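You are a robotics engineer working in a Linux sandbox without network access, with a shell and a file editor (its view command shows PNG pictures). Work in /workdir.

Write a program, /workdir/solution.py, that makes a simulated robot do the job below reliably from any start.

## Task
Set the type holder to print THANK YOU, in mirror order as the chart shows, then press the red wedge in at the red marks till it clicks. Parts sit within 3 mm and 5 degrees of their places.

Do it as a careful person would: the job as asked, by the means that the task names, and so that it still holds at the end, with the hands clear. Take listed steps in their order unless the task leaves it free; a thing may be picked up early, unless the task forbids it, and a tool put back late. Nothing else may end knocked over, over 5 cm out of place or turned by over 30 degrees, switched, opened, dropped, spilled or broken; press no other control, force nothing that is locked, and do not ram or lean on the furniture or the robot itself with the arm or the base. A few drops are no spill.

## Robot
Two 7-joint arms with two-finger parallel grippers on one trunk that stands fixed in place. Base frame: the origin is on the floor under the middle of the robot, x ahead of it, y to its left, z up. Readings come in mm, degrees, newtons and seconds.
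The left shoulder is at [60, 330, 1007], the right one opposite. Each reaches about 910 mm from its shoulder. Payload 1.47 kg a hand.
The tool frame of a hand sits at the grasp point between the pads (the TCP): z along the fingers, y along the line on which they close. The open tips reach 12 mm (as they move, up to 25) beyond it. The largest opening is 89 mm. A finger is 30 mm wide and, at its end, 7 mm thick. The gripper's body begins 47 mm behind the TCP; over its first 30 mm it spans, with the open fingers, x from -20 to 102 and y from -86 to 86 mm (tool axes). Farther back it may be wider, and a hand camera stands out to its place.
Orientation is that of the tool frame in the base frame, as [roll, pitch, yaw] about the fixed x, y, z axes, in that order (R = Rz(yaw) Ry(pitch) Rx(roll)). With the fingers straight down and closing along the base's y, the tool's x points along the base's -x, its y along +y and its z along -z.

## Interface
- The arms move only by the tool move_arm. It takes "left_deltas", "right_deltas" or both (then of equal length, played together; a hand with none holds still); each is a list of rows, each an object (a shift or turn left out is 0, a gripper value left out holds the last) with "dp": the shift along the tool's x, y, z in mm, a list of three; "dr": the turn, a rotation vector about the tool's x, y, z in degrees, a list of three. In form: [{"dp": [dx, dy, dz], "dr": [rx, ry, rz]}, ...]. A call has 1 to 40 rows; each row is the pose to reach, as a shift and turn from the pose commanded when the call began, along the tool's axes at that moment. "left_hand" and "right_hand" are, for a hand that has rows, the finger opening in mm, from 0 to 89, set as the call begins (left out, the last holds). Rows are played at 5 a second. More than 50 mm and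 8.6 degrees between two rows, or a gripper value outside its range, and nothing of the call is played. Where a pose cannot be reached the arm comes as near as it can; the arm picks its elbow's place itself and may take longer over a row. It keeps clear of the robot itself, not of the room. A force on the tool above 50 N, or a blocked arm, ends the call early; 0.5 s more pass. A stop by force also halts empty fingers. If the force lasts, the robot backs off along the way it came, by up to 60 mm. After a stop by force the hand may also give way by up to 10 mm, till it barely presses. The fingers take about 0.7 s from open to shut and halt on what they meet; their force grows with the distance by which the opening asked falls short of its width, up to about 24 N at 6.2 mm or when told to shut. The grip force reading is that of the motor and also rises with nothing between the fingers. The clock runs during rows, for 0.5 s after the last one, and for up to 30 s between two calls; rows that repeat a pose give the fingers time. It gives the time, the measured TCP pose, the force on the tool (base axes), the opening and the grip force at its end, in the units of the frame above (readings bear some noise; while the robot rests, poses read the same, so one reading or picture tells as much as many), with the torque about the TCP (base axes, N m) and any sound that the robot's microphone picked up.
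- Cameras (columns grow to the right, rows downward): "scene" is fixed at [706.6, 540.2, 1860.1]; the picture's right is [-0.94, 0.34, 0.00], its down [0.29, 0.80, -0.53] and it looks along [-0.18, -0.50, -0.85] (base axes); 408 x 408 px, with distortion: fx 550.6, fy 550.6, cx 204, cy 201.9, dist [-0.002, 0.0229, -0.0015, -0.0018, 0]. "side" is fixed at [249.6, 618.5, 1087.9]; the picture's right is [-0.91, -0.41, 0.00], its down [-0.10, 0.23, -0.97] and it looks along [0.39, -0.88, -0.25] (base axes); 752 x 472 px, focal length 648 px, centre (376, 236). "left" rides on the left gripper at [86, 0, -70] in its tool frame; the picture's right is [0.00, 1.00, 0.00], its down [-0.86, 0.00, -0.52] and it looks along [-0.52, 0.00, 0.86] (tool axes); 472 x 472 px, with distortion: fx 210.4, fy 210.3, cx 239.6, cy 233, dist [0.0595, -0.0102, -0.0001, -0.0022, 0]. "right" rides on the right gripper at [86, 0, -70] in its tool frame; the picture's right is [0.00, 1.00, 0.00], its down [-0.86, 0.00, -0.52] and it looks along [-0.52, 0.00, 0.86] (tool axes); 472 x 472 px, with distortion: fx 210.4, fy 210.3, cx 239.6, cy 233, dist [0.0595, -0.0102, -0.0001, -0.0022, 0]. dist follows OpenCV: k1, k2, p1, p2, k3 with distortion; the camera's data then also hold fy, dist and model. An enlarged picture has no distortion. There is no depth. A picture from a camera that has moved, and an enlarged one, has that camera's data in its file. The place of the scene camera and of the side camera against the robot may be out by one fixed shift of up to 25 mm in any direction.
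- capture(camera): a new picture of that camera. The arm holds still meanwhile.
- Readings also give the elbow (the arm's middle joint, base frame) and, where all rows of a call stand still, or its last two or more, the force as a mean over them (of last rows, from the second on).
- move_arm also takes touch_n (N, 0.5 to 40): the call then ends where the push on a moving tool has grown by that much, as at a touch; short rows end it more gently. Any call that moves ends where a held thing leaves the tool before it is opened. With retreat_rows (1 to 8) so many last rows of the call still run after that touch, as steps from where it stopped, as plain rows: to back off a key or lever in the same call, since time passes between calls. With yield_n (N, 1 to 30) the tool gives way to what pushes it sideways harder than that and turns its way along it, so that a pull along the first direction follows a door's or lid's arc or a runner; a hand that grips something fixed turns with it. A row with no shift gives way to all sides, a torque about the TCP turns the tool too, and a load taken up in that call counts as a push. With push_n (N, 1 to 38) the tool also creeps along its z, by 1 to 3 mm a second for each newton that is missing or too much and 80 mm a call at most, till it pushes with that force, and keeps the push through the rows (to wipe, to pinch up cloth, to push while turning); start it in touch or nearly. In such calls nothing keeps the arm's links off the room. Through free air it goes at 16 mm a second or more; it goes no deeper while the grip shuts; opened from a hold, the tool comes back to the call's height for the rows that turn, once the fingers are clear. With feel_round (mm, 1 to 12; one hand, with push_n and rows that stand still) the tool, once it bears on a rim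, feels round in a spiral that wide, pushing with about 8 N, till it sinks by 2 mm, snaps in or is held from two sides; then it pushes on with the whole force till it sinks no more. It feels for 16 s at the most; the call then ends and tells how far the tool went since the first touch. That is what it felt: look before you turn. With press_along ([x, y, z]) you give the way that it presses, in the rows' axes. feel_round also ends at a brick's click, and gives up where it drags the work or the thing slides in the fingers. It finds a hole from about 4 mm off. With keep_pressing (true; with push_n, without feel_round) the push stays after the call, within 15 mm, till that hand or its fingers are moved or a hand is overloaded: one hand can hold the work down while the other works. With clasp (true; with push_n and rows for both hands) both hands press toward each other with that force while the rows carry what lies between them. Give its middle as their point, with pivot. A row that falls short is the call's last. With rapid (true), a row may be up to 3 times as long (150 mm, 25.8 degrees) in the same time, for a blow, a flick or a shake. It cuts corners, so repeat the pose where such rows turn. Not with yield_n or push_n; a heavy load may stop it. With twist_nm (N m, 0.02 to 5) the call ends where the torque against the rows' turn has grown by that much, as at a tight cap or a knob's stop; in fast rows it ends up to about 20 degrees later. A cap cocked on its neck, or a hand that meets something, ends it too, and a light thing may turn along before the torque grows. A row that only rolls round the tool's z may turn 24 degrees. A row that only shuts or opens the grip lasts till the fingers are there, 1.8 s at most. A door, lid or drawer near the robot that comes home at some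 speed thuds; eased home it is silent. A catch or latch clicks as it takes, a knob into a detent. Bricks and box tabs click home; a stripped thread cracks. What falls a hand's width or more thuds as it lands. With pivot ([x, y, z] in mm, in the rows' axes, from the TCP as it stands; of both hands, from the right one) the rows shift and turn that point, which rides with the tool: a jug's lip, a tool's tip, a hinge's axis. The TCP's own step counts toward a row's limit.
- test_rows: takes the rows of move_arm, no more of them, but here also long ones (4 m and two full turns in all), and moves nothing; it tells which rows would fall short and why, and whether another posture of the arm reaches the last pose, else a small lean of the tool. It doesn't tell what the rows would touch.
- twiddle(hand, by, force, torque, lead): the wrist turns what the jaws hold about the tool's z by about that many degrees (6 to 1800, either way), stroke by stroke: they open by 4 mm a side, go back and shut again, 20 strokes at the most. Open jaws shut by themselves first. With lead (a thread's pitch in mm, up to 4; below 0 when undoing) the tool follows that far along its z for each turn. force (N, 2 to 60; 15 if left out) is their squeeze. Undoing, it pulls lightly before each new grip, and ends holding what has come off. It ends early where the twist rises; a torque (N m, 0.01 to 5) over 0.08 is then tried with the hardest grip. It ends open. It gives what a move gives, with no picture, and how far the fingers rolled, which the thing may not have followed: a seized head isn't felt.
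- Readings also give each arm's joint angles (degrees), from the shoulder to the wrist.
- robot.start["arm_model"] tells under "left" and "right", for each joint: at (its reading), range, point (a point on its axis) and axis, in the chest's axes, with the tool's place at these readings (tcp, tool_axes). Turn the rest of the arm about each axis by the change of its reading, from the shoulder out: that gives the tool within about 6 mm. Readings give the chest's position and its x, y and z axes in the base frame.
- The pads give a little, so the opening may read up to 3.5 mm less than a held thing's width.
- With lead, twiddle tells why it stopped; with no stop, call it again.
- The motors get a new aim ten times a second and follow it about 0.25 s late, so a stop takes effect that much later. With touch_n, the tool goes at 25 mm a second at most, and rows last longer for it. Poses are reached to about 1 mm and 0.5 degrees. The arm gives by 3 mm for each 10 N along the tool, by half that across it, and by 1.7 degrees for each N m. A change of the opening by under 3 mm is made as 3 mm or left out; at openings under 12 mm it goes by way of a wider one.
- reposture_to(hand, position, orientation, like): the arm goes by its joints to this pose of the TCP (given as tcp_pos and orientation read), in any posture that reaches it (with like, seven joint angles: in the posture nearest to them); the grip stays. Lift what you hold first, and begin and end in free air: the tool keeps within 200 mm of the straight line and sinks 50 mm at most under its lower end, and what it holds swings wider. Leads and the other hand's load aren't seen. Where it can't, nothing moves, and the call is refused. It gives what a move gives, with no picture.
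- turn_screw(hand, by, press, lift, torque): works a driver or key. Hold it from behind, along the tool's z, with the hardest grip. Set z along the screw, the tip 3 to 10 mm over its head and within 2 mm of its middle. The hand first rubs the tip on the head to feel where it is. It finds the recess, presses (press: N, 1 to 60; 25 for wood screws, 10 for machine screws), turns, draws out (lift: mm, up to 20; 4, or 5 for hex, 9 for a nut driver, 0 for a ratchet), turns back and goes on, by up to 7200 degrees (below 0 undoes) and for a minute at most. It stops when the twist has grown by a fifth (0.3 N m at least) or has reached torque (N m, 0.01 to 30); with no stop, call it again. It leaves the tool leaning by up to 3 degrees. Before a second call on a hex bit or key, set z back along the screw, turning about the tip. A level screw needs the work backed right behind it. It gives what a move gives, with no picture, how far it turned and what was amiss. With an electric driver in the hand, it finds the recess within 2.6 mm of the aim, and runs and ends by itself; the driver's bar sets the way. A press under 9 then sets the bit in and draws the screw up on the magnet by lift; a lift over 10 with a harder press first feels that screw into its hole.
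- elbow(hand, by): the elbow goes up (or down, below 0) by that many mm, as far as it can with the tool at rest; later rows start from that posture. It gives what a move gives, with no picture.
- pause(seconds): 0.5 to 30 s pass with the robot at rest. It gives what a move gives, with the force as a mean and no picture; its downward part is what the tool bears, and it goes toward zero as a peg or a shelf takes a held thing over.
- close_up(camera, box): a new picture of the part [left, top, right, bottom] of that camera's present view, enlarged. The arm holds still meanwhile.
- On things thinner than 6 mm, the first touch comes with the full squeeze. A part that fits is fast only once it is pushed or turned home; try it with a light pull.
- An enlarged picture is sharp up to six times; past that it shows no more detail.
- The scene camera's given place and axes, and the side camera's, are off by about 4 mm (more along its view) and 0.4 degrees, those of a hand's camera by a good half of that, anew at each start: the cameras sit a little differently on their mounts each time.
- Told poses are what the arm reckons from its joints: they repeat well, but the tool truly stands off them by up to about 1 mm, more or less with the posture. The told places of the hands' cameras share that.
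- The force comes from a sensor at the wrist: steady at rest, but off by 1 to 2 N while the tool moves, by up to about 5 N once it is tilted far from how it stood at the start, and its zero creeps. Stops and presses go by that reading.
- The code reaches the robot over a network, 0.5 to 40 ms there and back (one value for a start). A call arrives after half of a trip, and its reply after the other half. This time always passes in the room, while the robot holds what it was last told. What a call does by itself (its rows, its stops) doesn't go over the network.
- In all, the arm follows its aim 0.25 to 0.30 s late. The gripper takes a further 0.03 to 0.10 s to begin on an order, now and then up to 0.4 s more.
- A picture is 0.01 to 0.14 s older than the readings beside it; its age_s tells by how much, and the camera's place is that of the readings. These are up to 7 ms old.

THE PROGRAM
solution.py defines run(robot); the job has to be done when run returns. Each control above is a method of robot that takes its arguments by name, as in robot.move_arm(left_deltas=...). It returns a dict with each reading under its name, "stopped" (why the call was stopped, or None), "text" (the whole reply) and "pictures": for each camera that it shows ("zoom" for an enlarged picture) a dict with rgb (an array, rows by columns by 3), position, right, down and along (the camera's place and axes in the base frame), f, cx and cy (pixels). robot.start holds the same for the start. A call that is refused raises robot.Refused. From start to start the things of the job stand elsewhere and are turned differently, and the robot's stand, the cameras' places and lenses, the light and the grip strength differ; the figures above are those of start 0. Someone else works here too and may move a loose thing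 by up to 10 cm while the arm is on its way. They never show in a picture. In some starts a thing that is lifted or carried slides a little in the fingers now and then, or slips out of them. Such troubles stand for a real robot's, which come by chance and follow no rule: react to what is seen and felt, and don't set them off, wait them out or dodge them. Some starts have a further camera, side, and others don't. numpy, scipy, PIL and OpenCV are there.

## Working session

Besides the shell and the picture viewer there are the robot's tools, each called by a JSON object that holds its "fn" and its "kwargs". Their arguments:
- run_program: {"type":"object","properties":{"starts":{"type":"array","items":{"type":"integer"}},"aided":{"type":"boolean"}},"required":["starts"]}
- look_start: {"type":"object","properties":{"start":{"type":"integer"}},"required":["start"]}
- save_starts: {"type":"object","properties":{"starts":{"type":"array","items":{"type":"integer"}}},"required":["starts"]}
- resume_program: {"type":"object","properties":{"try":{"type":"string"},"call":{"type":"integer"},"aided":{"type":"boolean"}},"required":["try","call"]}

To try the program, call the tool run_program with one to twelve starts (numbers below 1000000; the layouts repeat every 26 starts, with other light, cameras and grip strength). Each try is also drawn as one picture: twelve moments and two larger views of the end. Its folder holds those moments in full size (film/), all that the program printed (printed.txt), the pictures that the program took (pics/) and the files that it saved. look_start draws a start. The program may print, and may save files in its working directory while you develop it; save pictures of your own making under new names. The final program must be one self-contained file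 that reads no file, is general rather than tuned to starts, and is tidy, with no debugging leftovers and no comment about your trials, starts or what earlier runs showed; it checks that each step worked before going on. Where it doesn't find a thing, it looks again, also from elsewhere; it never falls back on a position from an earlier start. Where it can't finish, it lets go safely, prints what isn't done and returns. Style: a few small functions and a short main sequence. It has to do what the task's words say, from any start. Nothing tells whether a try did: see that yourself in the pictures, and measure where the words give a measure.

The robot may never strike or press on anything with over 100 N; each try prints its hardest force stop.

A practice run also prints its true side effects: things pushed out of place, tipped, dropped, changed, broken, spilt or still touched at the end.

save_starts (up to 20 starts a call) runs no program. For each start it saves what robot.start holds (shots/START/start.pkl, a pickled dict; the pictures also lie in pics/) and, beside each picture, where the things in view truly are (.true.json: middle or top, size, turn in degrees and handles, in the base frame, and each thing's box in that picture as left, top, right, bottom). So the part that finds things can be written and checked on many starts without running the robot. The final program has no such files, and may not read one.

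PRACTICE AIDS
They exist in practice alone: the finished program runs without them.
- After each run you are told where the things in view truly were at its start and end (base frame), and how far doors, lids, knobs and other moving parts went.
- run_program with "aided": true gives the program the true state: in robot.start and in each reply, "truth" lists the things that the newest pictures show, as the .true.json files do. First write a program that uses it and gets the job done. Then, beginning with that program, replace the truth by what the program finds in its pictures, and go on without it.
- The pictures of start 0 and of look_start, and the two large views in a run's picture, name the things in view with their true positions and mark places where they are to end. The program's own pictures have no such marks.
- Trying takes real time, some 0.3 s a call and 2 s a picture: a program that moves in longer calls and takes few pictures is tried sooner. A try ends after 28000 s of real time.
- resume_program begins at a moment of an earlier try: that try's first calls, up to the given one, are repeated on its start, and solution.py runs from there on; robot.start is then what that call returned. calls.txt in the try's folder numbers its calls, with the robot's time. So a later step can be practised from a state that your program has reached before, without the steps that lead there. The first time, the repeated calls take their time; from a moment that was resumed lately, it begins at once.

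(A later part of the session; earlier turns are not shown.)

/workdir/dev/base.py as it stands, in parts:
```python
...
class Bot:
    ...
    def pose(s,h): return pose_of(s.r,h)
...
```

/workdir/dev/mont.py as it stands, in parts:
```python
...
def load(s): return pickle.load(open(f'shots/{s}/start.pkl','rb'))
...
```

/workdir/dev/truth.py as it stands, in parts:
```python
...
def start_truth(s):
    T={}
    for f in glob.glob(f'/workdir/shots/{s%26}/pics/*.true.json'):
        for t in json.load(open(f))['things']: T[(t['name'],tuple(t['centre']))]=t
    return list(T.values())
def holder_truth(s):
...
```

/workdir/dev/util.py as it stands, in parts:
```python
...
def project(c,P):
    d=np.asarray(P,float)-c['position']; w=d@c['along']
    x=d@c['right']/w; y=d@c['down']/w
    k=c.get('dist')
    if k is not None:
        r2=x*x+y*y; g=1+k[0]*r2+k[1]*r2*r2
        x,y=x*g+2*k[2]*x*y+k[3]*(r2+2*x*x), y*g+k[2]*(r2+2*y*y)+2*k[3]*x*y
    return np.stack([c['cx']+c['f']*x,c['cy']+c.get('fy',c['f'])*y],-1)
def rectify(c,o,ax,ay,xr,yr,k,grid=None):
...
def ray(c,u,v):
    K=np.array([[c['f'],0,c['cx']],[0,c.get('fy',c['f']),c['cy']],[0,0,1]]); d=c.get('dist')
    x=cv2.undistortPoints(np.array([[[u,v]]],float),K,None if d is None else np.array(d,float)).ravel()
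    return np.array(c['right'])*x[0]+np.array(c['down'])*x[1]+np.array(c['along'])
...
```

```bash
cd /workdir; cat dev/e5.py dev/truth.py dev/m.py; head -c 5000 v/summ.txt
```

```text
def coarse(c):
    xs=np.arange(100,1000,4.); ys=np.arange(-900,500,4.); g=np.arange(-132,133,4.)
    P=np.stack(np.broadcast_arrays(xs[None,:],ys[:,None],773.),-1); d=P-c['position']; w=d@c['along']
    im=cv2.remap(c['rgb'],(c['cx']+c['f']*(d@c['right'])/w).astype(np.float32),(c['cy']+c['f']*(d@c['down'])/w).astype(np.float32),cv2.INTER_LINEAR).astype(np.float32)
    L=np.log(im+4); warm=L[...,0]-L[...,2]; seen=im.max(-1)>45
    maps=[(seen&(warm<0.4)).astype(np.float32),(seen&(warm>0.5)).astype(np.float32),(0.5+0.5*np.clip(L[...,0]-2*L[...,1]+L[...,2],0,0.6)/0.6*seen).astype(np.float32)]
    best=(0,)
    for A in range(0,360,5):
        a=np.radians(A); X=g[None,:]*np.cos(a)+g[:,None]*np.sin(a); Y=-g[None,:]*np.sin(a)+g[:,None]*np.cos(a)
        top=(abs(X)<102)&(abs(Y)<19); mark=(X>82)&(X<102)&(abs(Y)>11)&(abs(Y)<22); rim=(abs(X)<128)&(abs(Y)<48)&~((abs(X)<112)&(abs(Y)<30))
        sc=np.prod([cv2.filter2D(m,-1,(k/k.sum()).astype(np.float32)) for m,k in zip(maps,(top&~mark,rim,mark))],0)
        i,j=np.unravel_index(sc.argmax(),sc.shape)
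        if sc[i,j]>best[0]: best=(sc[i,j],xs[j],ys[i],A)
    return np.array([best[1],best[2],773.]),best[3]
def run(robot):
    b=Bot(robot); np.set_printoptions(precision=2,suppress=True,linewidth=150)
    arms={h:Arm(robot.start,h) for h in ('left','right')}
    def rp(h,p,R,j3=0):
        p=np.array(p,float)
        az=np.degrees(np.arctan2(p[1]-arms[h].point[0][1],p[0]-60))*arms[h].axis[0][2]
        q,e=arms[h].ik(p,R,[az,10,0,100,0,60,0],j3)
        try:
            b.r=robot.reposture_to(hand=h,position=list(map(float,p)),orientation=list(map(float,Rot.from_matrix(R).as_euler('xyz',degrees=True))),like=list(map(float,q)))
        except robot.Refused as ex:
            print('refused',ex); return
        if b.r['stopped']: print(b.r['stopped'])
    out=[]
    def snap(tag,h,box=None,P=None,half=0):
        if P is not None: pic=zoom(b,h,P,half)
        elif box: pic=robot.close_up(camera=h,box=box)['pictures']['zoom']
        else: pic=robot.capture(camera=h)['pictures'][h]
        out.append(dict(tag=tag,h=h,pose=b.pose(h),w=b.r[h+'_grip_width'],pic=pic))
    H,A=coarse(robot.start['pictures']['scene']); RH=Rz(A)
    rp('left',[300,380,1050],Rz(-90)@DOWN)
    snap_scene=robot.capture(camera='scene')['pictures']['scene']; out.append(dict(tag='scene',pic=snap_scene))
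    for yaw in (0,-90,-180,-240):
        R=Rz(A+yaw)@DOWN if yaw>-240 else Rz(A+50)@DOWN
        P=H+RH@[70,0,0]
        rp('right',aim(P,R,190,(-0.4,0,0.916)),R)
        b.r=robot.pause(seconds=0.5)
        snap('holder','right',P=P,half=70)
    R=Rz(A-90)@DOWN@Ry(-30); P=H+RH@[70,0,0]; rp('right',aim(P,R,260,(-0.4,0,0.916)),R); b.r=robot.pause(seconds=0.5); snap('holder','right',P=P,half=55)
    R=Rz(A)@DOWN; p=H+RH@[130,-40,80]
    rp('right',p,R)
    for w in (89,60,32,0):
        b.go('right',p,R,grip=w,hold=4)
        snap('finger','right',box=[120,140,360,380] if w>50 else [180,200,300,320])
    # motion test with exact tracking of the commanded pose
    rp('right',p,R); cmd=p.copy()
    for d,n,hold in (([0,0,-20],1,0),([0,0,0],1,2),([1,0,0],1,0),([1,0,0],1,0),([0,0.5,0],1,0),([0,0.5,0],1,2),([0,0,-10],10,0),([0,3,0],3,0),([0,0,30],1,0),([30,0,0],1,3),([0,0,-30],3,3),([0,0,0],1,3)):
        rows=[dict(dp=list(map(float,R.T@np.array(d)*i/n))) for i in range(1,n+1)]; rows+=[rows[-1]]*hold
        b.r=robot.move_arm(right_deltas=rows); cmd=cmd+d
        e=b.pose('right')[0]-cmd; b.r=robot.pause(seconds=0.5)
        print(d,n,hold,'err',e,'later',b.pose('right')[0]-cmd,Rot.from_matrix(b.pose('right')[1]@R.T).as_rotvec(degrees=True))
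    pickle.dump(out,open('cal.pkl','wb'))
import json,glob,numpy as np
def start_truth(s):
    T={}
    for f in glob.glob(f'/workdir/shots/{s%26}/pics/*.true.json'):
        for t in json.load(open(f))['things']: T[(t['name'],tuple(t['centre']))]=t
    return list(T.values())
def holder_truth(s):
    T=start_truth(s); d={t['name']:t for t in T}
    if s%26==14: 
        w=min([t for t in T if t['name']=='cream washer'],key=lambda t:t['centre'][1]); a=np.radians(-135)
        X=np.array([np.cos(a),np.sin(a)]); Y=np.array([-X[1],X[0]])
        return np.array(w['centre'][:2])+365*X+89*Y,-135
    if 'type holder' in d: return np.array(d['type holder']['centre'][:2]),-90
    if 'letter s block' in d: return np.array(d['letter s block']['centre'][:2])-[15,156],-90
    if 'letter e block' in d: return np.array(d['letter e block']['centre'][:2])-[15,252],-90
    w=min([t for t in T if t['name']=='cream washer'],key=lambda t:t['centre'][1]); return np.array(w['centre'][:2])+[89,-365],-90
import sys,cv2,numpy as np
# m.py out cols size files...
out,cols,size=sys.argv[1],int(sys.argv[2]),int(sys.argv[3])
ims=[]
for f in sys.argv[4:]:
    im=cv2.imread(f); k=size/max(im.shape[:2]); im=cv2.resize(im,None,fx=k,fy=k,interpolation=cv2.INTER_CUBIC if k>1 else cv2.INTER_AREA)
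    c=np.zeros((size,size,3),np.uint8); c[:min(size,im.shape[0]),:min(size,im.shape[1])]=im[:size,:size]
    cv2.putText(c,f.split('/')[-1][:-4],(3,14),0,0.5,(0,255,0),1); ims.append(c)
while len(ims)%cols: ims.append(ims[0]*0)
cv2.imwrite(out,np.vstack([np.hstack(ims[i:i+cols]) for i in range(0,len(ims),cols)]))
== start 0 ['scene', 'right', 'left', 'side'] [449.2, 111.3, 1043.3] [422.2, -188.5, 1012.9] [0.0, 0.2, 1007.2] [180.0, 0.0, 180.0]
    cream washer [542.0, 260.0, 758.0] [19.0, 19.0, 3.0] -90.0 0 [757.0, 760.0] 
    flower block [573.0, -14.0, 762.0] [16.0, 22.0, 27.0] -145.0 0 [749.0, 776.0] 
    flower block [578.0, -201.0, 762.0] [16.0, 22.0, 27.0] -60.0 0 [749.0, 776.0] 
    heart block [608.0, -407.0, 753.0] [16.0, 22.0, 27.0] 126.0 0 [740.0, 767.0] 
    letter a block [740.0, 126.0, 762.0] [16.0, 22.0, 27.0] -72.0 0 [749.0, 776.0] 
    letter e block [646.0, 147.0, 762.0] [16.0, 22.0, 27.0] -90.0 0 [749.0, 776.0] 
    letter h block [526.0, -386.0, 748.0] [16.0, 22.0, 27.0] 4.0 90 [740.0, 756.0] 
    letter k block [682.0, -110.0, 762.0] [16.0, 22.0, 27.0] -119.0 0 [749.0, 776.0] 
    letter n block [525.0, -238.0, 748.0] [16.0, 22.0, 27.0] -54.0 90 [740.0, 756.0] 
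    letter o block [511.0, -80.0, 753.0] [16.0, 22.0, 27.0] -102.0 0 [740.0, 767.0] 
    letter s block [646.0, 51.0, 762.0] [16.0, 22.0, 27.0] -90.0 0 [749.0, 776.0] 
    letter t block [539.0, 118.0, 751.0] [16.0, 22.0, 27.0] 89.0 90 [740.0, 762.0] 
    letter u block [516.0, 24.0, 753.0] [16.0, 22.0, 27.0] 15.0 0 [740.0, 767.0] 
    letter y block [528.0, 77.0, 753.0] [16.0, 22.0, 27.0] -62.0 0 [740.0, 767.0] 
    red wedge [727.0, -332.0, 755.0] [12.0, 22.0, 24.0] -24.0 90 [749.0, 761.0] 
    type holder [631.0, -105.0, 761.0] [208.0, 44.0, 24.0] -90.0 0 [749.0, 773.0] 
== start 1 ['scene', 'right', 'left', 'side'] [390.6, 28.4, 1086.6] [443.7, -357.9, 1005.6] [0.0, -0.0, 1006.9] [-179.9, 0.0, 179.8]
    cream washer [592.0, 210.0, 758.0] [19.0, 19.0, 3.0] -90.0 0 [757.0, 760.0] 
    flower block [723.0, -408.0, 762.0] [16.0, 22.0, 27.0] -177.0 0 [749.0, 776.0] 
    flower block [753.0, -361.0, 762.0] [16.0, 22.0, 27.0] -141.0 0 [749.0, 776.0] 
    heart block [730.0, -265.0, 762.0] [16.0, 22.0, 27.0] -43.0 0 [749.0, 776.0] 
    letter a block [629.0, -73.0, 762.0] [16.0, 22.0, 27.0] 26.0 0 [749.0, 776.0] 
    letter h block [593.0, -492.0, 753.0] [16.0, 22.0, 27.0] -105.0 0 [740.0, 767.0] 
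    letter k block [728.0, -60.0, 762.0] [16.0, 22.0, 27.0] 106.0 0 [749.0, 776.0] 
    letter n block [630.0, -109.0, 762.0] [16.0, 22.0, 27.0] 92.0 0 [749.0, 776.0] 
    letter o block [798.0, -428.0, 762.0] [16.0, 22.0, 27.0] 168.0 0 [749.0, 776.0] 
    letter s block [696.0, 1.0, 762.0] [16.0, 22.0, 27.0] -90.0 0 [749.0, 776.0] 
    letter t block [583.0, -160.0, 753.0] [16.0, 22.0, 27.0] 7.0 0 [740.0, 767.0] 
    letter u block [568.0, -42.0, 753.0] [16.0, 22.0, 27.0] 12.0 0 [740.0, 767.0] 
    letter y block [571.0, 55.0, 753.0] [16.0, 22.0, 27.0] -87.0 0 [740.0, 767.0] 
    red wedge [546.0, -300.0, 746.0] [12.0, 22.0, 24.0] 146.0 90 [740.0, 752.0] 
    type board [726.0, -155.0, 747.0] [560.0, 240.0, 15.0] -90.0 0 [740.0, 755.0] 
    type holder [681.0, -155.0, 761.0] [208.0, 44.0, 24.0] -90.0 0 [749.0, 773.0] 
== start 2 ['scene', 'right', 'left', 'side'] [483.0, 84.7, 1047.3] [396.0, -239.4, 1069.9] [0.0, 0.2, 1006.9] [180.0, 0.0, -180.0]
    cream washer [542.0, 260.0, 758.0] [19.0, 19.0, 3.0] -90.0 0 [757.0, 760.0] 
    flower block [574.0, -166.0, 762.0] [16.0, 22.0, 27.0] 102.0 0 [749.0, 776.0] 
    flower block [739.0, -308.0, 762.0] [16.0, 22.0, 27.0] -8.0 0 [749.0, 776.0] 
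    heart block [614.0, -270.0, 762.0] [16.0, 22.0, 27.0] -167.0 0 [749.0, 776.0] 
    letter a block [525.0, 100.0, 753.0] [16.0, 22.0, 27.0] 100.0 0 [740.0, 767.0] 
    letter e block [646.0, 147.0, 762.0] [16.0, 22.0, 27.0] -90.0 0 [749.0, 776.0] 
    letter h block [528.0, -177.0, 753.0] [16.0, 22.0, 27.0] 8.0 0 [740.0, 767.0] 
    letter k block [526.0, 12.0, 751.0] [16.0, 22.0, 27.0] -81.0 90 [740.0, 762.0] 
    letter n block [766.0, -426.0, 753.0] [16.0, 22.0, 27.0] -10.0 0 [740.0, 767.0] 
    letter o block [674.0, -276.0, 762.0] [16.0, 22.0, 27.0] 59.0 0 [749.0, 776.0] 
    letter r block [701.0, 51.0, 762.0] [16.0, 22.0, 27.0] -90.0 0 [749.0, 776.0] 
    letter s block [646.0, 51.0, 762.0] [16.0, 22.0, 27.0] -90.0 0 [749.0, 776.0] 
    letter t block [521.0, -72.0, 753.0] [16.0, 22.0, 27.0] -111.0 0 [740.0, 767.0] 
    letter u block [683.0, 124.0, 762.0] [16.0, 22.0, 27.0] -161.0 0 [749.0, 776.0] 
    letter y block [661.0, 87.0, 762.0] [16.0, 22.0, 27.0] 92.0 0 [749.0, 776.0] 
    red wedge [681.0, -161.0, 755.0] [12.0, 22.0, 24.0] -19.0 90 [749.0, 761.0] 
== start 3 ['scene', 'right', 'left', 'side'] [456.4, 74.6, 1025.3] [453.4, -452.5, 1005.7] [-0.0, 0.0, 1007.1] [-180.0, 0.0, 180.0]
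    cream washer [542.0, 210.0, 758.0] [19.0, 19.0, 3.0] -90.0 0 [757.0, 760.0] 
    cream washer [542.0, 270.0, 758.0] [19.0, 19.0, 3.0] -90.0 0 [757.0, 760.0] 
    flower block [641.0, -487.0, 753.0] [16.0, 22.0, 27.0] -166.0 0 [740.0, 767.0] 
    flower block [699.0, -424.0, 762.0] [16.0, 22.0, 27.0] 12.0 0 [749.0, 776.0] 
    heart block [533.0, -307.0, 748.0] [16.0, 22.0, 27.0] -70.0 90 [740.0, 756.0] 
    letter a block [687.0, 81.0, 762.0] [16.0, 22.0, 27.0] -11
```

View /workdir/start0/pics/000_scene.png

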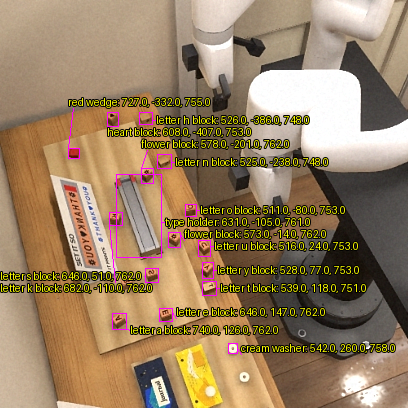

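```bash
cd /workdir; ls runs/00[3-7]_start0/pics | head -120; python3 dev/m.py v/a.png 2 600 shots/0/pics/000_scene.png shots/0/pics/000_right.png shots/0/pics/000_left.png shots/0/pics/000_side.png; ls shots/0/pics
```

```text
runs/003_start0/pics:
000_left.json
000_left.png
000_right.json
000_right.png
000_scene.json
000_scene.png
000_side.json
000_side.png
003_right.json
003_right.png
004_zoom.json
004_zoom.png
005_right.json
005_right.png
006_zoom.json
006_zoom.png
009_right.json
009_right.png
010_zoom.json
010_zoom.png
012_right.json
012_right.png
013_zoom.json
013_zoom.png
015_right.json
015_right.png

runs/004_start0/pics:
000_left.json
000_left.png
000_right.json
000_right.png
000_scene.json
000_scene.png
000_side.json
000_side.png
004_zoom.json
004_zoom.png
006_zoom.json
006_zoom.png
009_zoom.json
009_zoom.png
011_zoom.json
011_zoom.png
013_zoom.json
013_zoom.png
017_zoom.json
017_zoom.png
022_right.json
022_right.png
023_zoom.json
023_zoom.png
026_right.json
026_right.png
027_zoom.json
027_zoom.png
029_right.json
029_right.png
030_zoom.json
030_zoom.png
032_right.json
032_right.png
033_zoom.json
033_zoom.png
036_zoom.json
036_zoom.png
037_zoom.json
037_zoom.png
039_zoom.json
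039_zoom.png

runs/005_start0/pics:
000_left.json
000_left.png
000_right.json
000_right.png
000_scene.json
000_scene.png
000_side.json
000_side.png
006_zoom.json
006_zoom.png
007_zoom.json
007_zoom.png
010_zoom.json
010_zoom.png
011_zoom.json
011_zoom.png
015_zoom.json
015_zoom.png
016_zoom.json
016_zoom.png
019_zoom.json
019_zoom.png
020_zoom.json
020_zoom.png
024_zoom.json
024_zoom.png
025_zoom.json
025_zoom.png
027_side.json
027_side.png
028_scene.json
028_scene.png
032_zoom.json
032_zoom.png

runs/006_start0/pics:
000_left.json
000_left.png
000_right.json
000_right.png
000_scene.json
000_scene.png
000_side.json
000_side.png
003_left.json
003_left.png
005_left.json
000_left.json
000_left.png
000_left.true.json
000_right.json
000_right.png
000_right.true.json
000_scene.json
000_scene.png
000_scene.true.json
000_side.json
000_side.png
000_side.true.json
```

```bash
cd /workdir; python3 dev/m.py v/a.png 4 400 runs/004_start0/pics/0{04,06,09,11,13,17,23,27,30,33,36,37}_zoom.png;  python3 dev/m.py v/b.png 4 400 runs/003_start0/pics/0{03,05,09,12}_right.png runs/003_start0/pics/0{04,06,10,13}_zoom.png runs/005_start0/pics/0{06,07,10,15}_zoom.png
```

```text
(no output)
```

View /workdir/v/a.png

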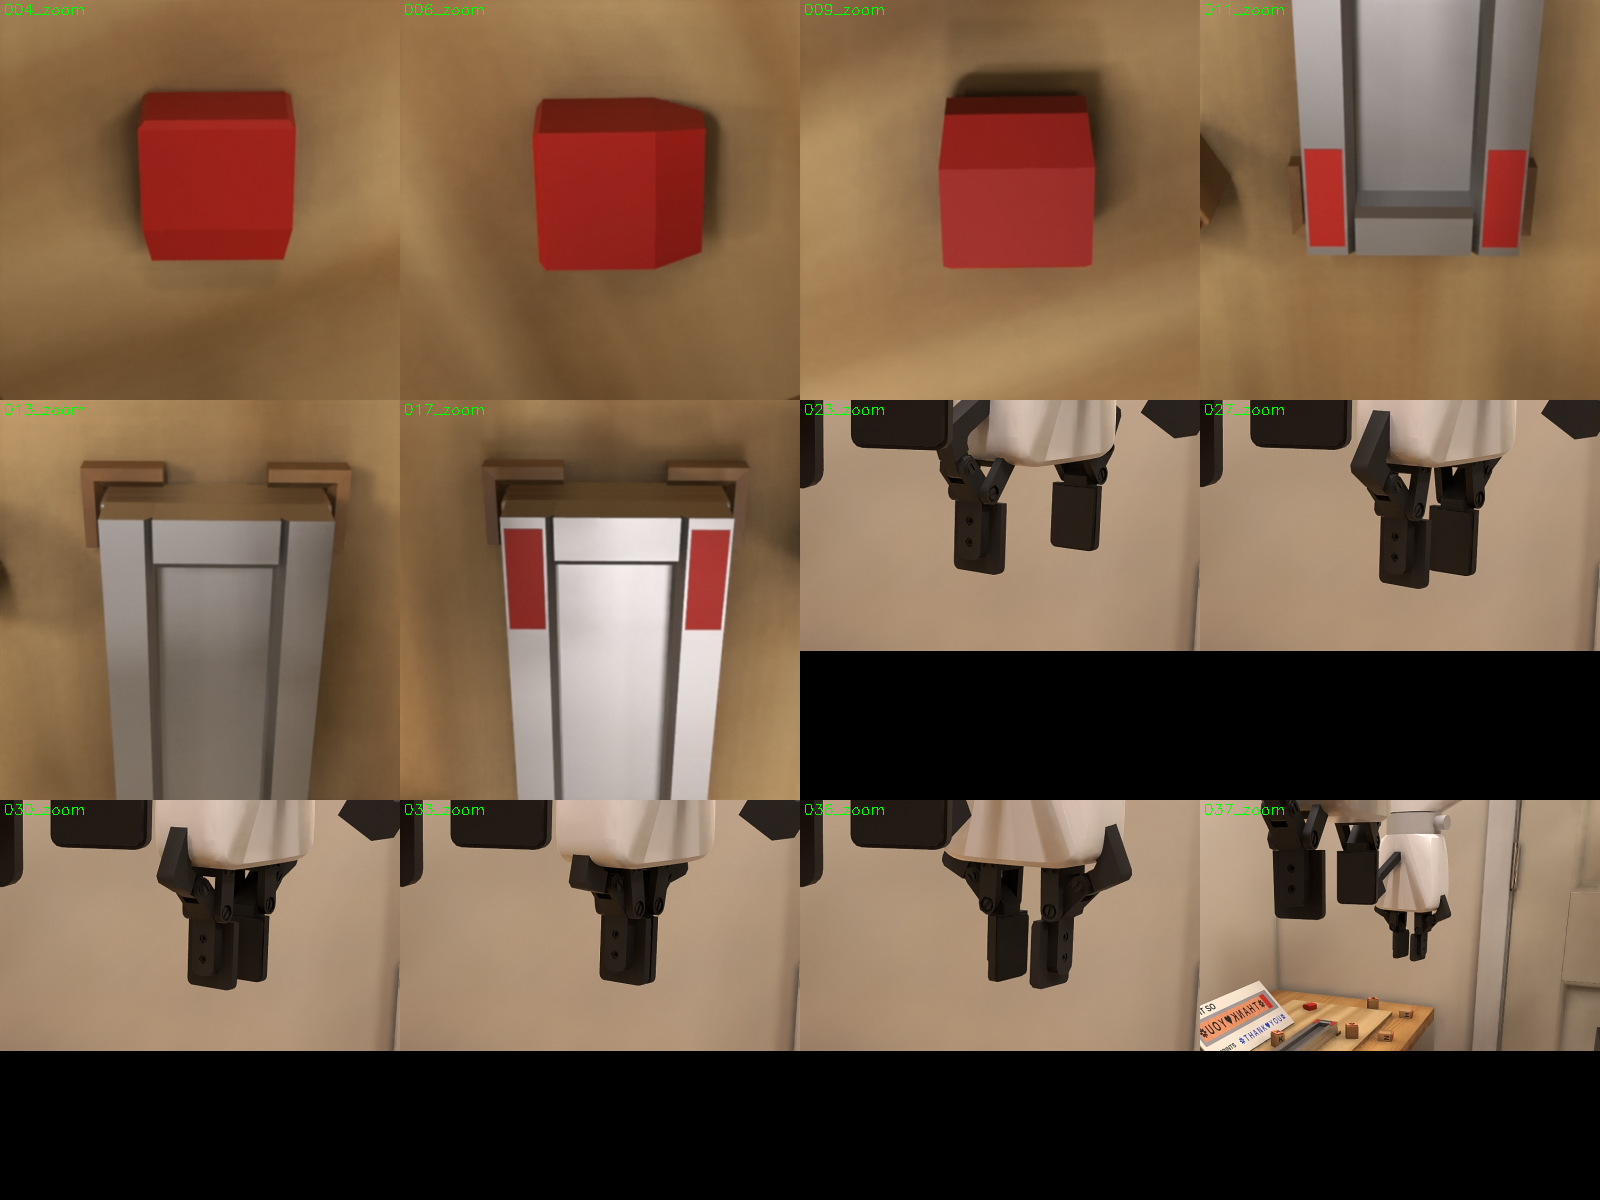

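View /workdir/v/b.png

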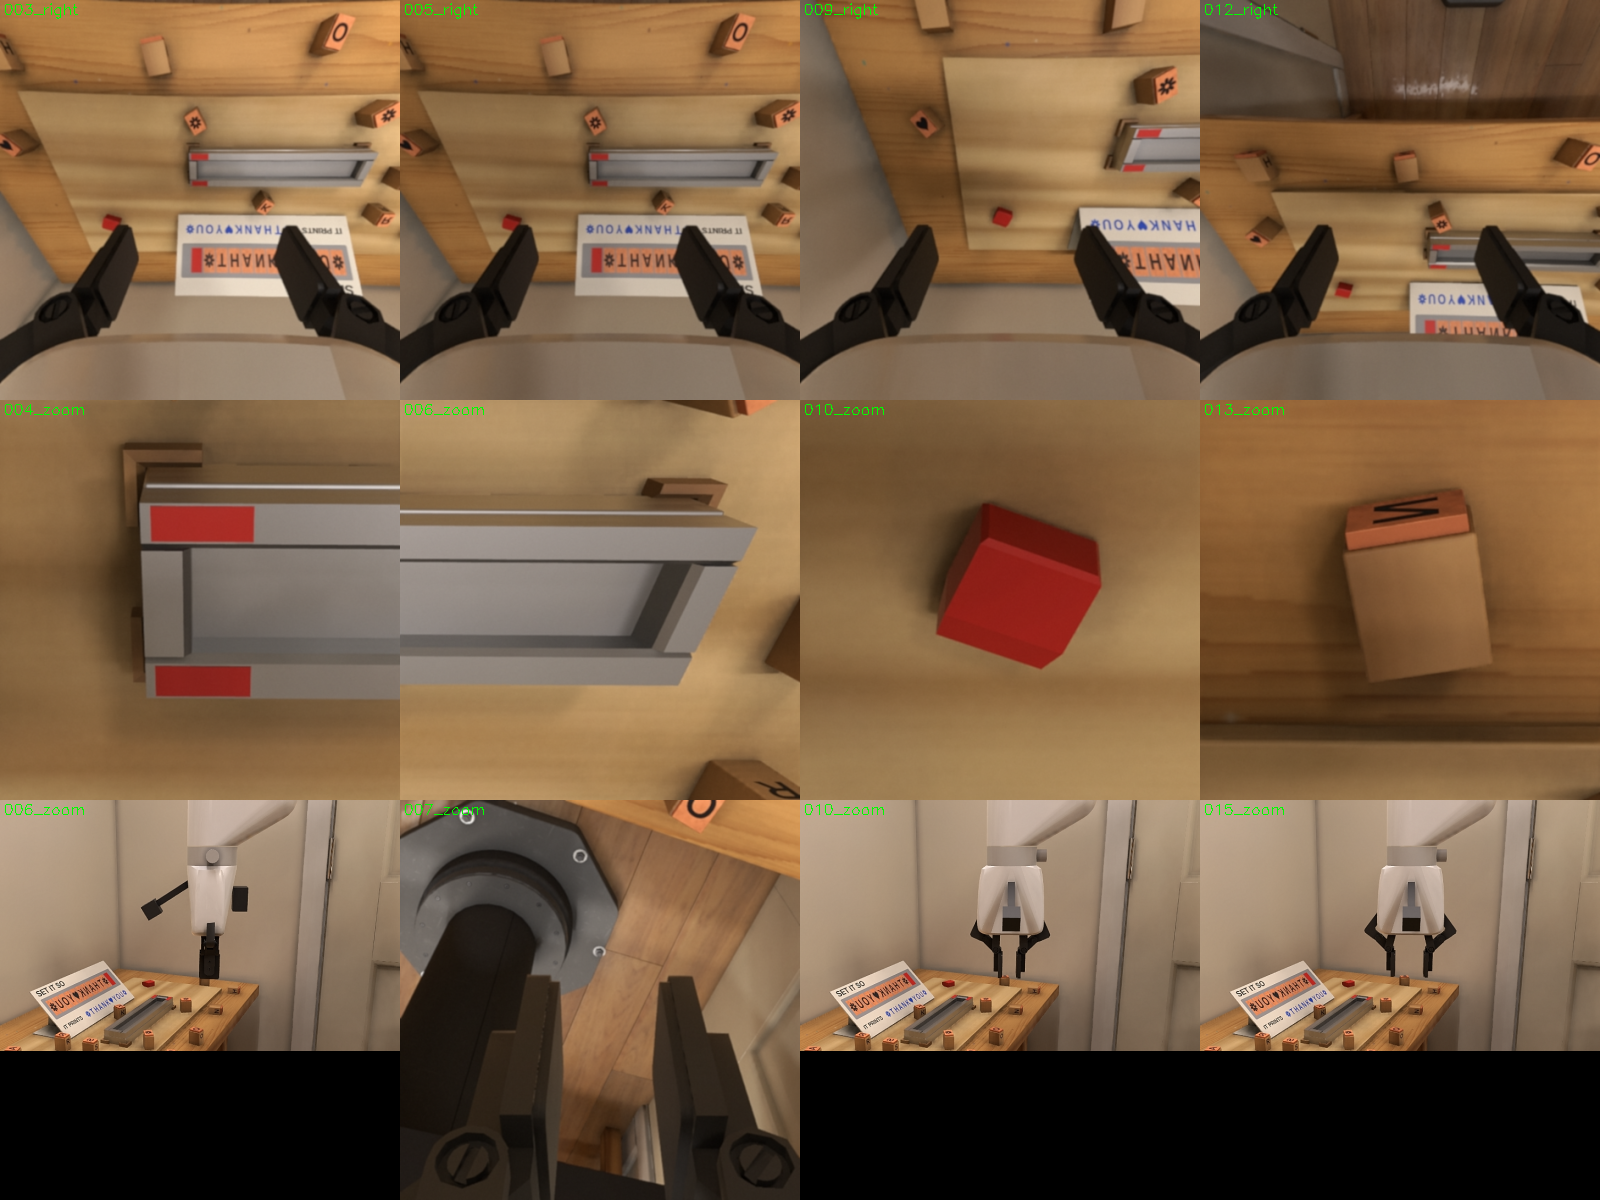

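```bash
cd /workdir; cut -c1-260 runs/008_start14/calls.txt | head -24; head -5 runs/008_start14/printed.txt | cut -c1-300; ls runs/008_start14 runs/008_start14/film; python3 -c "
import pickle,numpy as np
np.set_printoptions(precision=2,suppress=True,linewidth=160)
s=pickle.load(open('shots/0/start.pkl','rb'))
print(s.keys())
for h in ('left','right'):
    for k,v in s['arm_model'][h].items(): print(h,k,np.array(v).tolist())
print({k:v for k,v in s['pictures']['right'].items() if k!='rgb'})
"
```

```text
1 5.5 s reposture_to
2 5.5 s capture
3 10.1 s reposture_to
4 11.1 s pause
5 11.1 s close_up
6 13.7 s reposture_to
7 14.7 s pause
8 14.7 s close_up
9 17.2 s reposture_to
10 18.2 s pause
11 18.3 s close_up
12 23.6 s reposture_to
13 24.6 s pause
14 24.6 s close_up
15 27.9 s reposture_to
16 29.0 s pause
17 29.0 s close_up
18 31.5 s reposture_to
19 33.1 s move_arm
20 33.1 s close_up
21 34.7 s move_arm
22 34.7 s close_up
23 36.2 s move_arm
24 36.3 s close_up
stopped (right hand): the arm was blocked (hand on something outside); the commanded pose is now the measured one
go right [ 315.8 -603.6  853. ] err [ 0.21  0.54 -0.3 ] [-0.   -0.14 -0.1 ] stop None t 33.1 pics [] F [-0.1, -0.2, -0.3] w 88.7 [-45.6, -7.6, -1.3, 146.1, -0.2, 41.5, -91.7]
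go right [ 315.8 -603.6  853. ] err [ 0.21  0.54 -0.3 ] [-0.   -0.14 -0.1 ] stop None t 34.7 pics [] F [-0.2, -0.2, -0.4] w 60.1 [-45.6, -7.6, -1.3, 146.1, -0.2, 41.5, -91.7]
go right [ 315.8 -603.6  853. ] err [ 0.21 -0.76  0.5 ] [-0.21  0.35 -0.1 ] stop None t 36.2 pics [] F [-0.3, 0.1, -0.1] w 31.9 [-45.6, -7.5, -1.2, 145.8, -0.9, 41.8, -91.1]
go right [ 315.8 -603.6  853. ] err [-0.39 -0.16 -0.8 ] [0.21 0.07 0.2 ] stop None t 37.8 pics [] F [-0.2, -0.1, -0.1] w 0.0 [-45.6, -7.4, -1.5, 145.9, -0.1, 41.7, -92.1]
runs/008_start14:
cal.pkl
calls.txt
film
film.png
pics
printed.txt
solution.py

runs/008_start14/film:
00_0s.png
01_6s.png
02_6s.png
03_17s.png
04_24s.png
05_29s.png
06_35s.png
07_40s.png
08_46s.png
09_59s.png
10_64s.png
11_65s.png
dict_keys(['stopped', 'text', 'time', 'left_tcp_pos', 'left_orientation', 'left_contact_force', 'left_moment', 'left_grip_width', 'left_grip_force', 'left_joint angles', 'left_elbow', 'right_tcp_pos', 'right_orientation', 'right_contact_force', 'right_moment', 'right_grip_width', 'right_grip_force', 'right_joint angles', 'right_elbow', 'chest position', 'chest axes', 'pictures', 'arm_model'])
left at [29.55, -6.39, -0.2, 111.41, -0.02, 74.98, -150.65]
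left range [[-175.0, 175.0], [-116.0, 118.0], [-175.0, 175.0], [-3.0, 181.0], [-175.0, 175.0], [-95.0, 178.0], [-175.0, 175.0]]
left point [[60.0, 330.0, 0.0], [60.0, 330.0, 0.0], [31.6, 346.1, 291.2], [77.1, 320.5, 297.0], [382.9, 148.5, 283.1], [382.9, 148.5, 283.1], [449.2, 111.2, 186.2]]
left axis [[0.0, 0.0, -1.0], [0.4932, 0.8699, 0.0], [0.0968, -0.0549, -0.9938], [0.4902, 0.8716, -0.0004], [-0.8418, 0.4735, 0.2591], [0.4902, 0.8716, -0.0001], [-0.0001, 0.0002, 1.0]]
left slides [False, False, False, False, False, False, False]
left tcp [449.2, 111.2, 36.4]
left tool_axes [[-1.0, 0.0001, -0.0001], [0.0001, 1.0, -0.0002], [0.0001, -0.0002, -1.0]]
right at [42.29, -18.03, -18.52, 126.67, -5.97, 70.6, -153.41]
right range [[-175.0, 175.0], [-116.0, 118.0], [-175.0, 175.0], [-3.0, 181.0], [-175.0, 175.0], [-95.0, 178.0], [-175.0, 175.0]]
right point [[60.0, -330.0, 0.0], [60.0, -330.0, 0.0], [-7.1, -391.0, 278.6], [39.1, -371.5, 294.0], [354.5, -222.6, 252.8], [354.5, -222.6, 252.8], [422.4, -188.5, 155.8]]
right axis [[0.0, 0.0, 1.0], [-0.6728, 0.7398, 0.0], [-0.229, -0.2083, 0.9509], [-0.4145, 0.9047, 0.0983], [0.8432, 0.4225, -0.3325], [-0.4479, 0.8941, 0.0002], [-0.0004, 0.0, -1.0]]
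right slides [False, False, False, False, False, False, False]
right tcp [422.3, -188.5, 6.0]
right tool_axes [[-1.0, -0.0002, 0.0004], [-0.0002, 1.0, 0.0], [-0.0004, 0.0, -1.0]]
{'position': array([ 336.9, -188.4, 1083.4]), 'right': array([-0.,  1.,  0.]), 'down': array([ 0.86, -0.  ,  0.52]), 'along': array([ 0.52,  0.  , -0.86]), 'f': 210.4, 'cx': 239.6, 'cy': 233.0, 'fy': 210.3, 'dist': array([ 0.06, -0.01, -0.  , -0.  ,  0.  ]), 'model': 'radial', 'age_s': 0.095}
```

View /workdir/runs/008_start14/film.png

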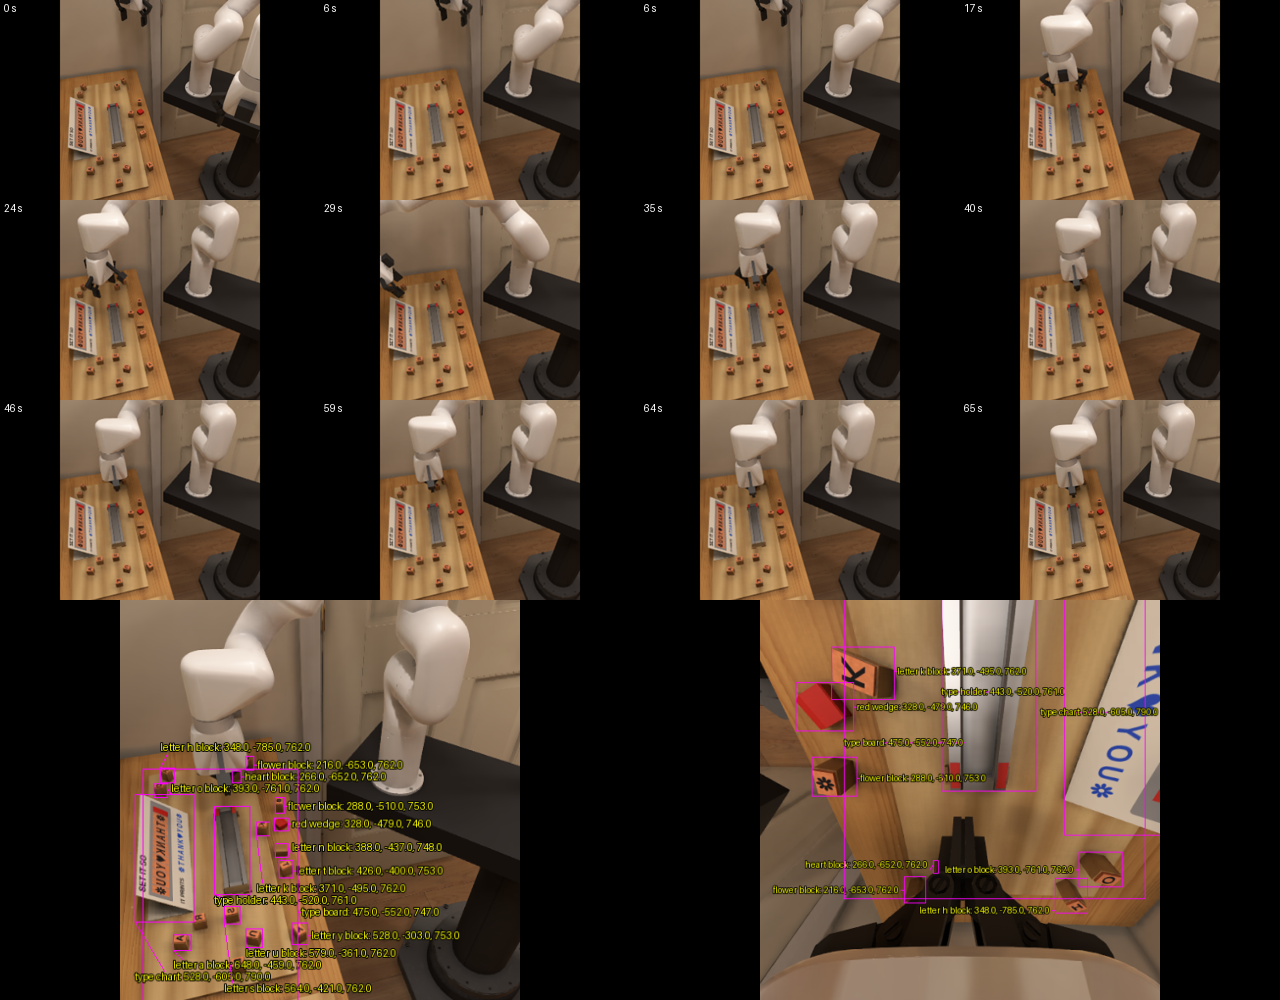

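```bash
cd /workdir; cat > dev/showcal.py <<'E'
import pickle,cv2,numpy as np
rows=[]
for s in (1,4,23,41):
    D=pickle.load(open(f'runs/008_start{s}/cal.pkl','rb'))
    ims=[d['pic']['rgb'] for d in D if d['tag']=='holder'][:3]+[d['pic']['rgb'] for d in D if d['tag']=='finger']
    rows.append(np.hstack([cv2.resize(i,(270,270),interpolation=cv2.INTER_AREA) for i in ims]))
cv2.imwrite('v/a.png',np.vstack(rows)[...,::-1])
E
python3 dev/showcal.py
```

```text
(no output)
```

View /workdir/v/a.png

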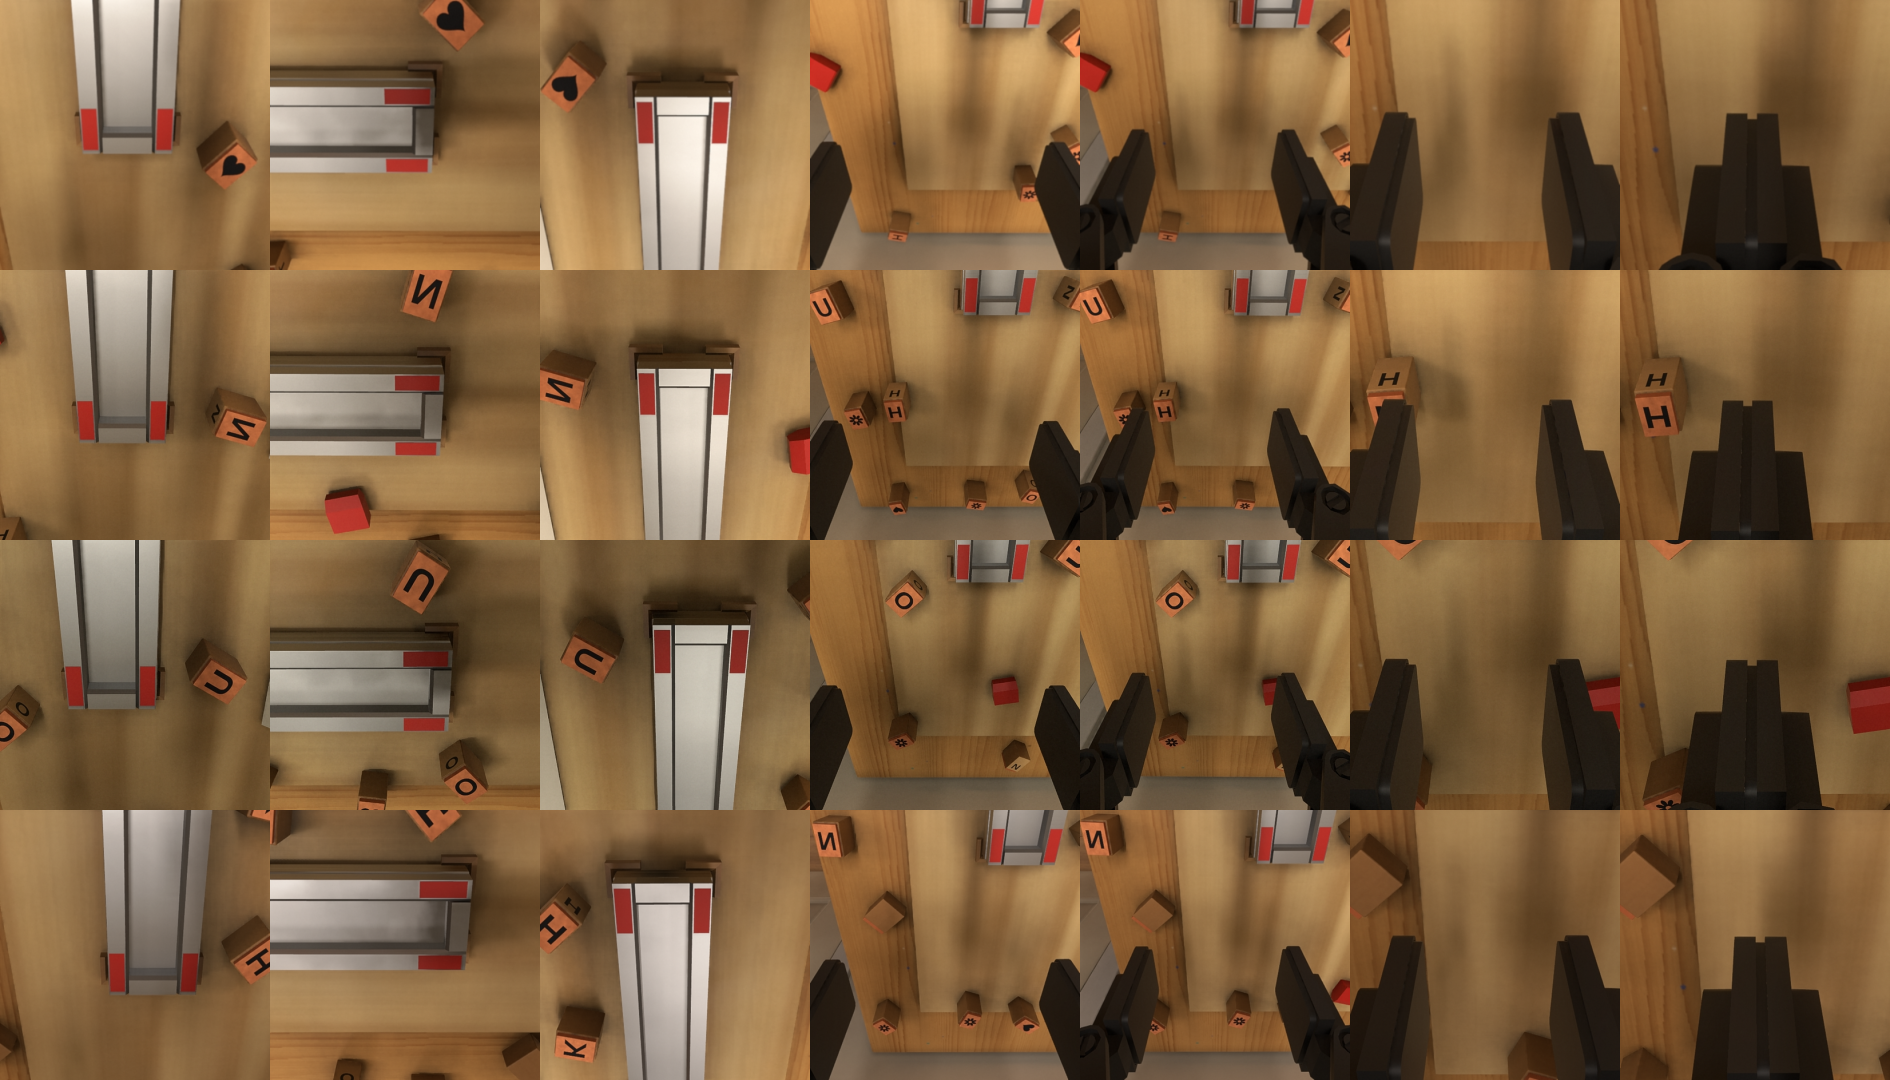

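```bash
cd /workdir; cat > dev/cal1.py <<'E'
import sys; sys.path.insert(0,'dev')
from util import *
from truth import *
from scipy.optimize import least_squares
from scipy.ndimage import map_coordinates as mc
def Rz(a): return Rot.from_euler('z',a,degrees=True).as_matrix()
def marks(pic):
    L=np.log(pic['rgb'].astype(np.float32)+4); phi=L[...,0]-2*L[...,1]+L[...,2]
    n,lab,st,ce=cv2.connectedComponentsWithStats((phi>0.6).astype(np.uint8))
    out=[]
    for i in range(1,n):
        if st[i,4]<300: continue
        x,y,w,h=st[i,:4]
        if x<2 or y<2 or x+w>470 or y+h>470: continue
        m=cv2.dilate((lab==i).astype(np.uint8),np.ones((5,5)))>0
        rg=(pic['rgb'][...,0].astype(float)-pic['rgb'][...,1]); inner=np.median(rg[lab==i]); wgt=np.clip((rg/inner-0.3)/0.4,0,1)*m
        yy,xx=np.mgrid[:472,:472]
        out.append(np.array([(wgt*xx).sum(),(wgt*yy).sum()])/wgt.sum())
    return out
def fix(pic,pose,x):
    c=dict(pic); R=pose[1]; Q=R@Rot.from_rotvec(x[3:6],degrees=True).as_matrix()@R.T
    c['position']=pic['position']+R@x[:3]
    for k in ('right','down','along'): c[k]=Q@pic[k]
    return c
res={}
for s in (1,4,14,23,29,41):
    D=pickle.load(open(f'runs/008_start{s}/cal.pkl','rb')); H,A=holder_truth(s)
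    obs=[]
    for d in D:
        if d['tag']!='holder': continue
        for sy in (-1,1):
            P=np.r_[H,773]+Rz(A)@[92,17*sy,0]; u=project(d['pic'],P); M=marks(d['pic'])
            if not M: continue
            m=min(M,key=lambda m:np.linalg.norm(m-u))
            if np.linalg.norm(m-u)<40: obs.append((d,sy,m))
    def f(x):
        r=[]
        for d,sy,m in obs:
            P=np.r_[H,773]+np.r_[x[6:9]]+Rz(A+x[9])@[92,(17+x[10])*sy,0]
            r+=list((project(fix(d['pic'],d['pose'],x),P)-m)/1.0)
        return np.r_[r,x[:3]/3,x[3:6]/0.25,x[8]/0.5]
    o=least_squares(f,np.zeros(11)); res[s]=o.x
    print(s,len(obs),'cam',o.x[:6],'holder',o.x[6:],'rms px',np.sqrt(np.mean(o.fun[:-7]**2)).round(2),'f',D[1]['pic']['f'])
    fingers=[d for d in D if d['tag']=='finger']
    d=fingers[-1]; g=cv2.GaussianBlur(d['pic']['rgb'][...,0].astype(np.float32),(0,0),0.8)
    # closed fingers: top edge, sides
    dark=g<0.5*(np.median(g[400:,230:250])+np.median(g[100:170,150:330]))
    rows=np.where(dark[:,150:330].sum(1)>30)[0]; top=rows[rows>120][0]
    l=np.where(dark[top+12,120:360])[0]+120
    c=fix(d['pic'],d['pose'],o.x); p,R=d['pose']
    def tool(c,u,v,x=15):
        r=R.T@ray(c,u,v); e=R.T@(c['position']-p); return e+r*(x-e[0])/r[0]
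    print('   tip',top,l[0],l[-1],'corr',tool(c,(l[0]+l[-1])/2,top-0.5),'width',tool(c,l[-1]+.5,top+12)[1]-tool(c,l[0]-.5,top+12)[1],'raw',tool(d['pic'],(l[0]+l[-1])/2,top-0.5))
pickle.dump(res,open('dev/cal1.pkl','wb'))
E
python3 dev/cal1.py
```

```text
1 10 cam [-3.18  0.29 -1.12 -0.02 -0.06 -0.  ] holder [-0.04 -0.18 -0.03 -0.05  0.22] rms px 0.7 f 714.6
   tip 198 186 277 corr [15.    0.18 22.5 ] width 12.483986086129079 raw [15.   -0.17 28.23]
4 10 cam [ 1.28  1.22  0.2  -0.04  0.07 -0.02] holder [-0.1   0.37  0.02  0.01 -0.05] rms px 0.52 f 714.6
   tip 228 178 267 corr [15.   -0.35 22.87] width 12.356282235893541 raw [15.   -1.63 20.79]
14 10 cam [-0.31  0.86 -0.5   0.35 -0.12  0.15] holder [-0.61 -0.31 -0.21 -0.09  0.19] rms px 0.51 f 714.6
   tip 220 189 280 corr [15.    0.31 21.15] width 12.450565987907831 raw [15.    0.2  22.47]
23 10 cam [-1.71  0.29 -0.73 -0.03 -0.05 -0.  ] holder [-0.38  0.33 -0.02  0.15  0.2 ] rms px 0.38 f 714.6
   tip 210 185 276 corr [15.   -0.29 21.99] width 12.481514336238824 raw [15.   -0.63 25.2 ]
29 10 cam [-0.02  0.89 -0.21  0.    0.03 -0.01] holder [ 0.38 -1.27 -0.    0.17  0.21] rms px 0.32 f 714.6
   tip 222 182 272 corr [15.    0.02 21.55] width 12.342723177100957 raw [15.   -0.88 21.69]
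41 10 cam [-0.49 -1.19 -0.44  0.06  0.    0.01] holder [ 0.41 -0.51 -0.01  0.07  0.37] rms px 0.42 f 714.6
   tip 221 129 291 corr [15.   -4.6  21.12] width 22.04039526848576 raw [15.   -3.31 22.21]
```

```bash
cd /workdir; cat > dev/o1.py <<'E'
import sys; sys.path.insert(0,'dev')
from util import *
from truth import *
ims=[]
for s in (1,4,14,41):
    D=pickle.load(open(f'runs/008_start{s}/cal.pkl','rb')); H,A=holder_truth(s); a=np.radians(A)
    X=np.array([np.cos(a),np.sin(a),0]);Y=np.array([-X[1],X[0],0])
    ims.append(rectify(D[0]['pic'],np.r_[H,740],X,-Y,(-800,500),(-350,250),0.65,grid=100))
cv2.imwrite('v/a.png',np.vstack([np.hstack(ims[:2]),np.hstack(ims[2:])]))
E
python3 dev/o1.py; python3 - <<'E'
import sys; sys.path.insert(0,'/workdir/dev')
from truth import *
names={}
for s in range(26):
    for t in start_truth(s):
        if 'block' not in t['name'] and 'wedge' not in t['name']:
            try: H,A=holder_truth(s)
            except: continue
            a=np.radians(A); d=np.array(t['centre'][:2])-H
            names.setdefault(t['name'],set()).add((round(d@[np.cos(a),np.sin(a)]/5)*5,round(d@[-np.sin(a),np.cos(a)]/5)*5,t['centre'][2],tuple(t['size'])))
for k,v in names.items(): print(k,sorted(v)[:4])
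print(start_truth(0)[0])
E
```

```text
cream washer [(-425, -90, 758.0, (19.0, 19.0, 3.0)), (-365, -90, 758.0, (19.0, 19.0, 3.0))]
type holder [(0, 0, 761.0, (208.0, 44.0, 24.0))]
type board [(0, 45, 747.0, (560.0, 240.0, 15.0))]
yellow page [(-395, -5, 760.0, (120.0, 55.0, 5.0))]
spacer strip [(-555, -100, 758.0, (120.0, 15.0, 3.0))]
type chart [(0, 120, 790.0, (250.0, 79.0, 81.0))]
{'name': 'flower block', 'centre': [578.0, -201.0, 762.0], 'size': [16.0, 22.0, 27.0], 'yaw': -60.0, 'tilt': 0, 'foot_top_z': [749.0, 776.0], 'box': [59, 224, 83, 243]}
```

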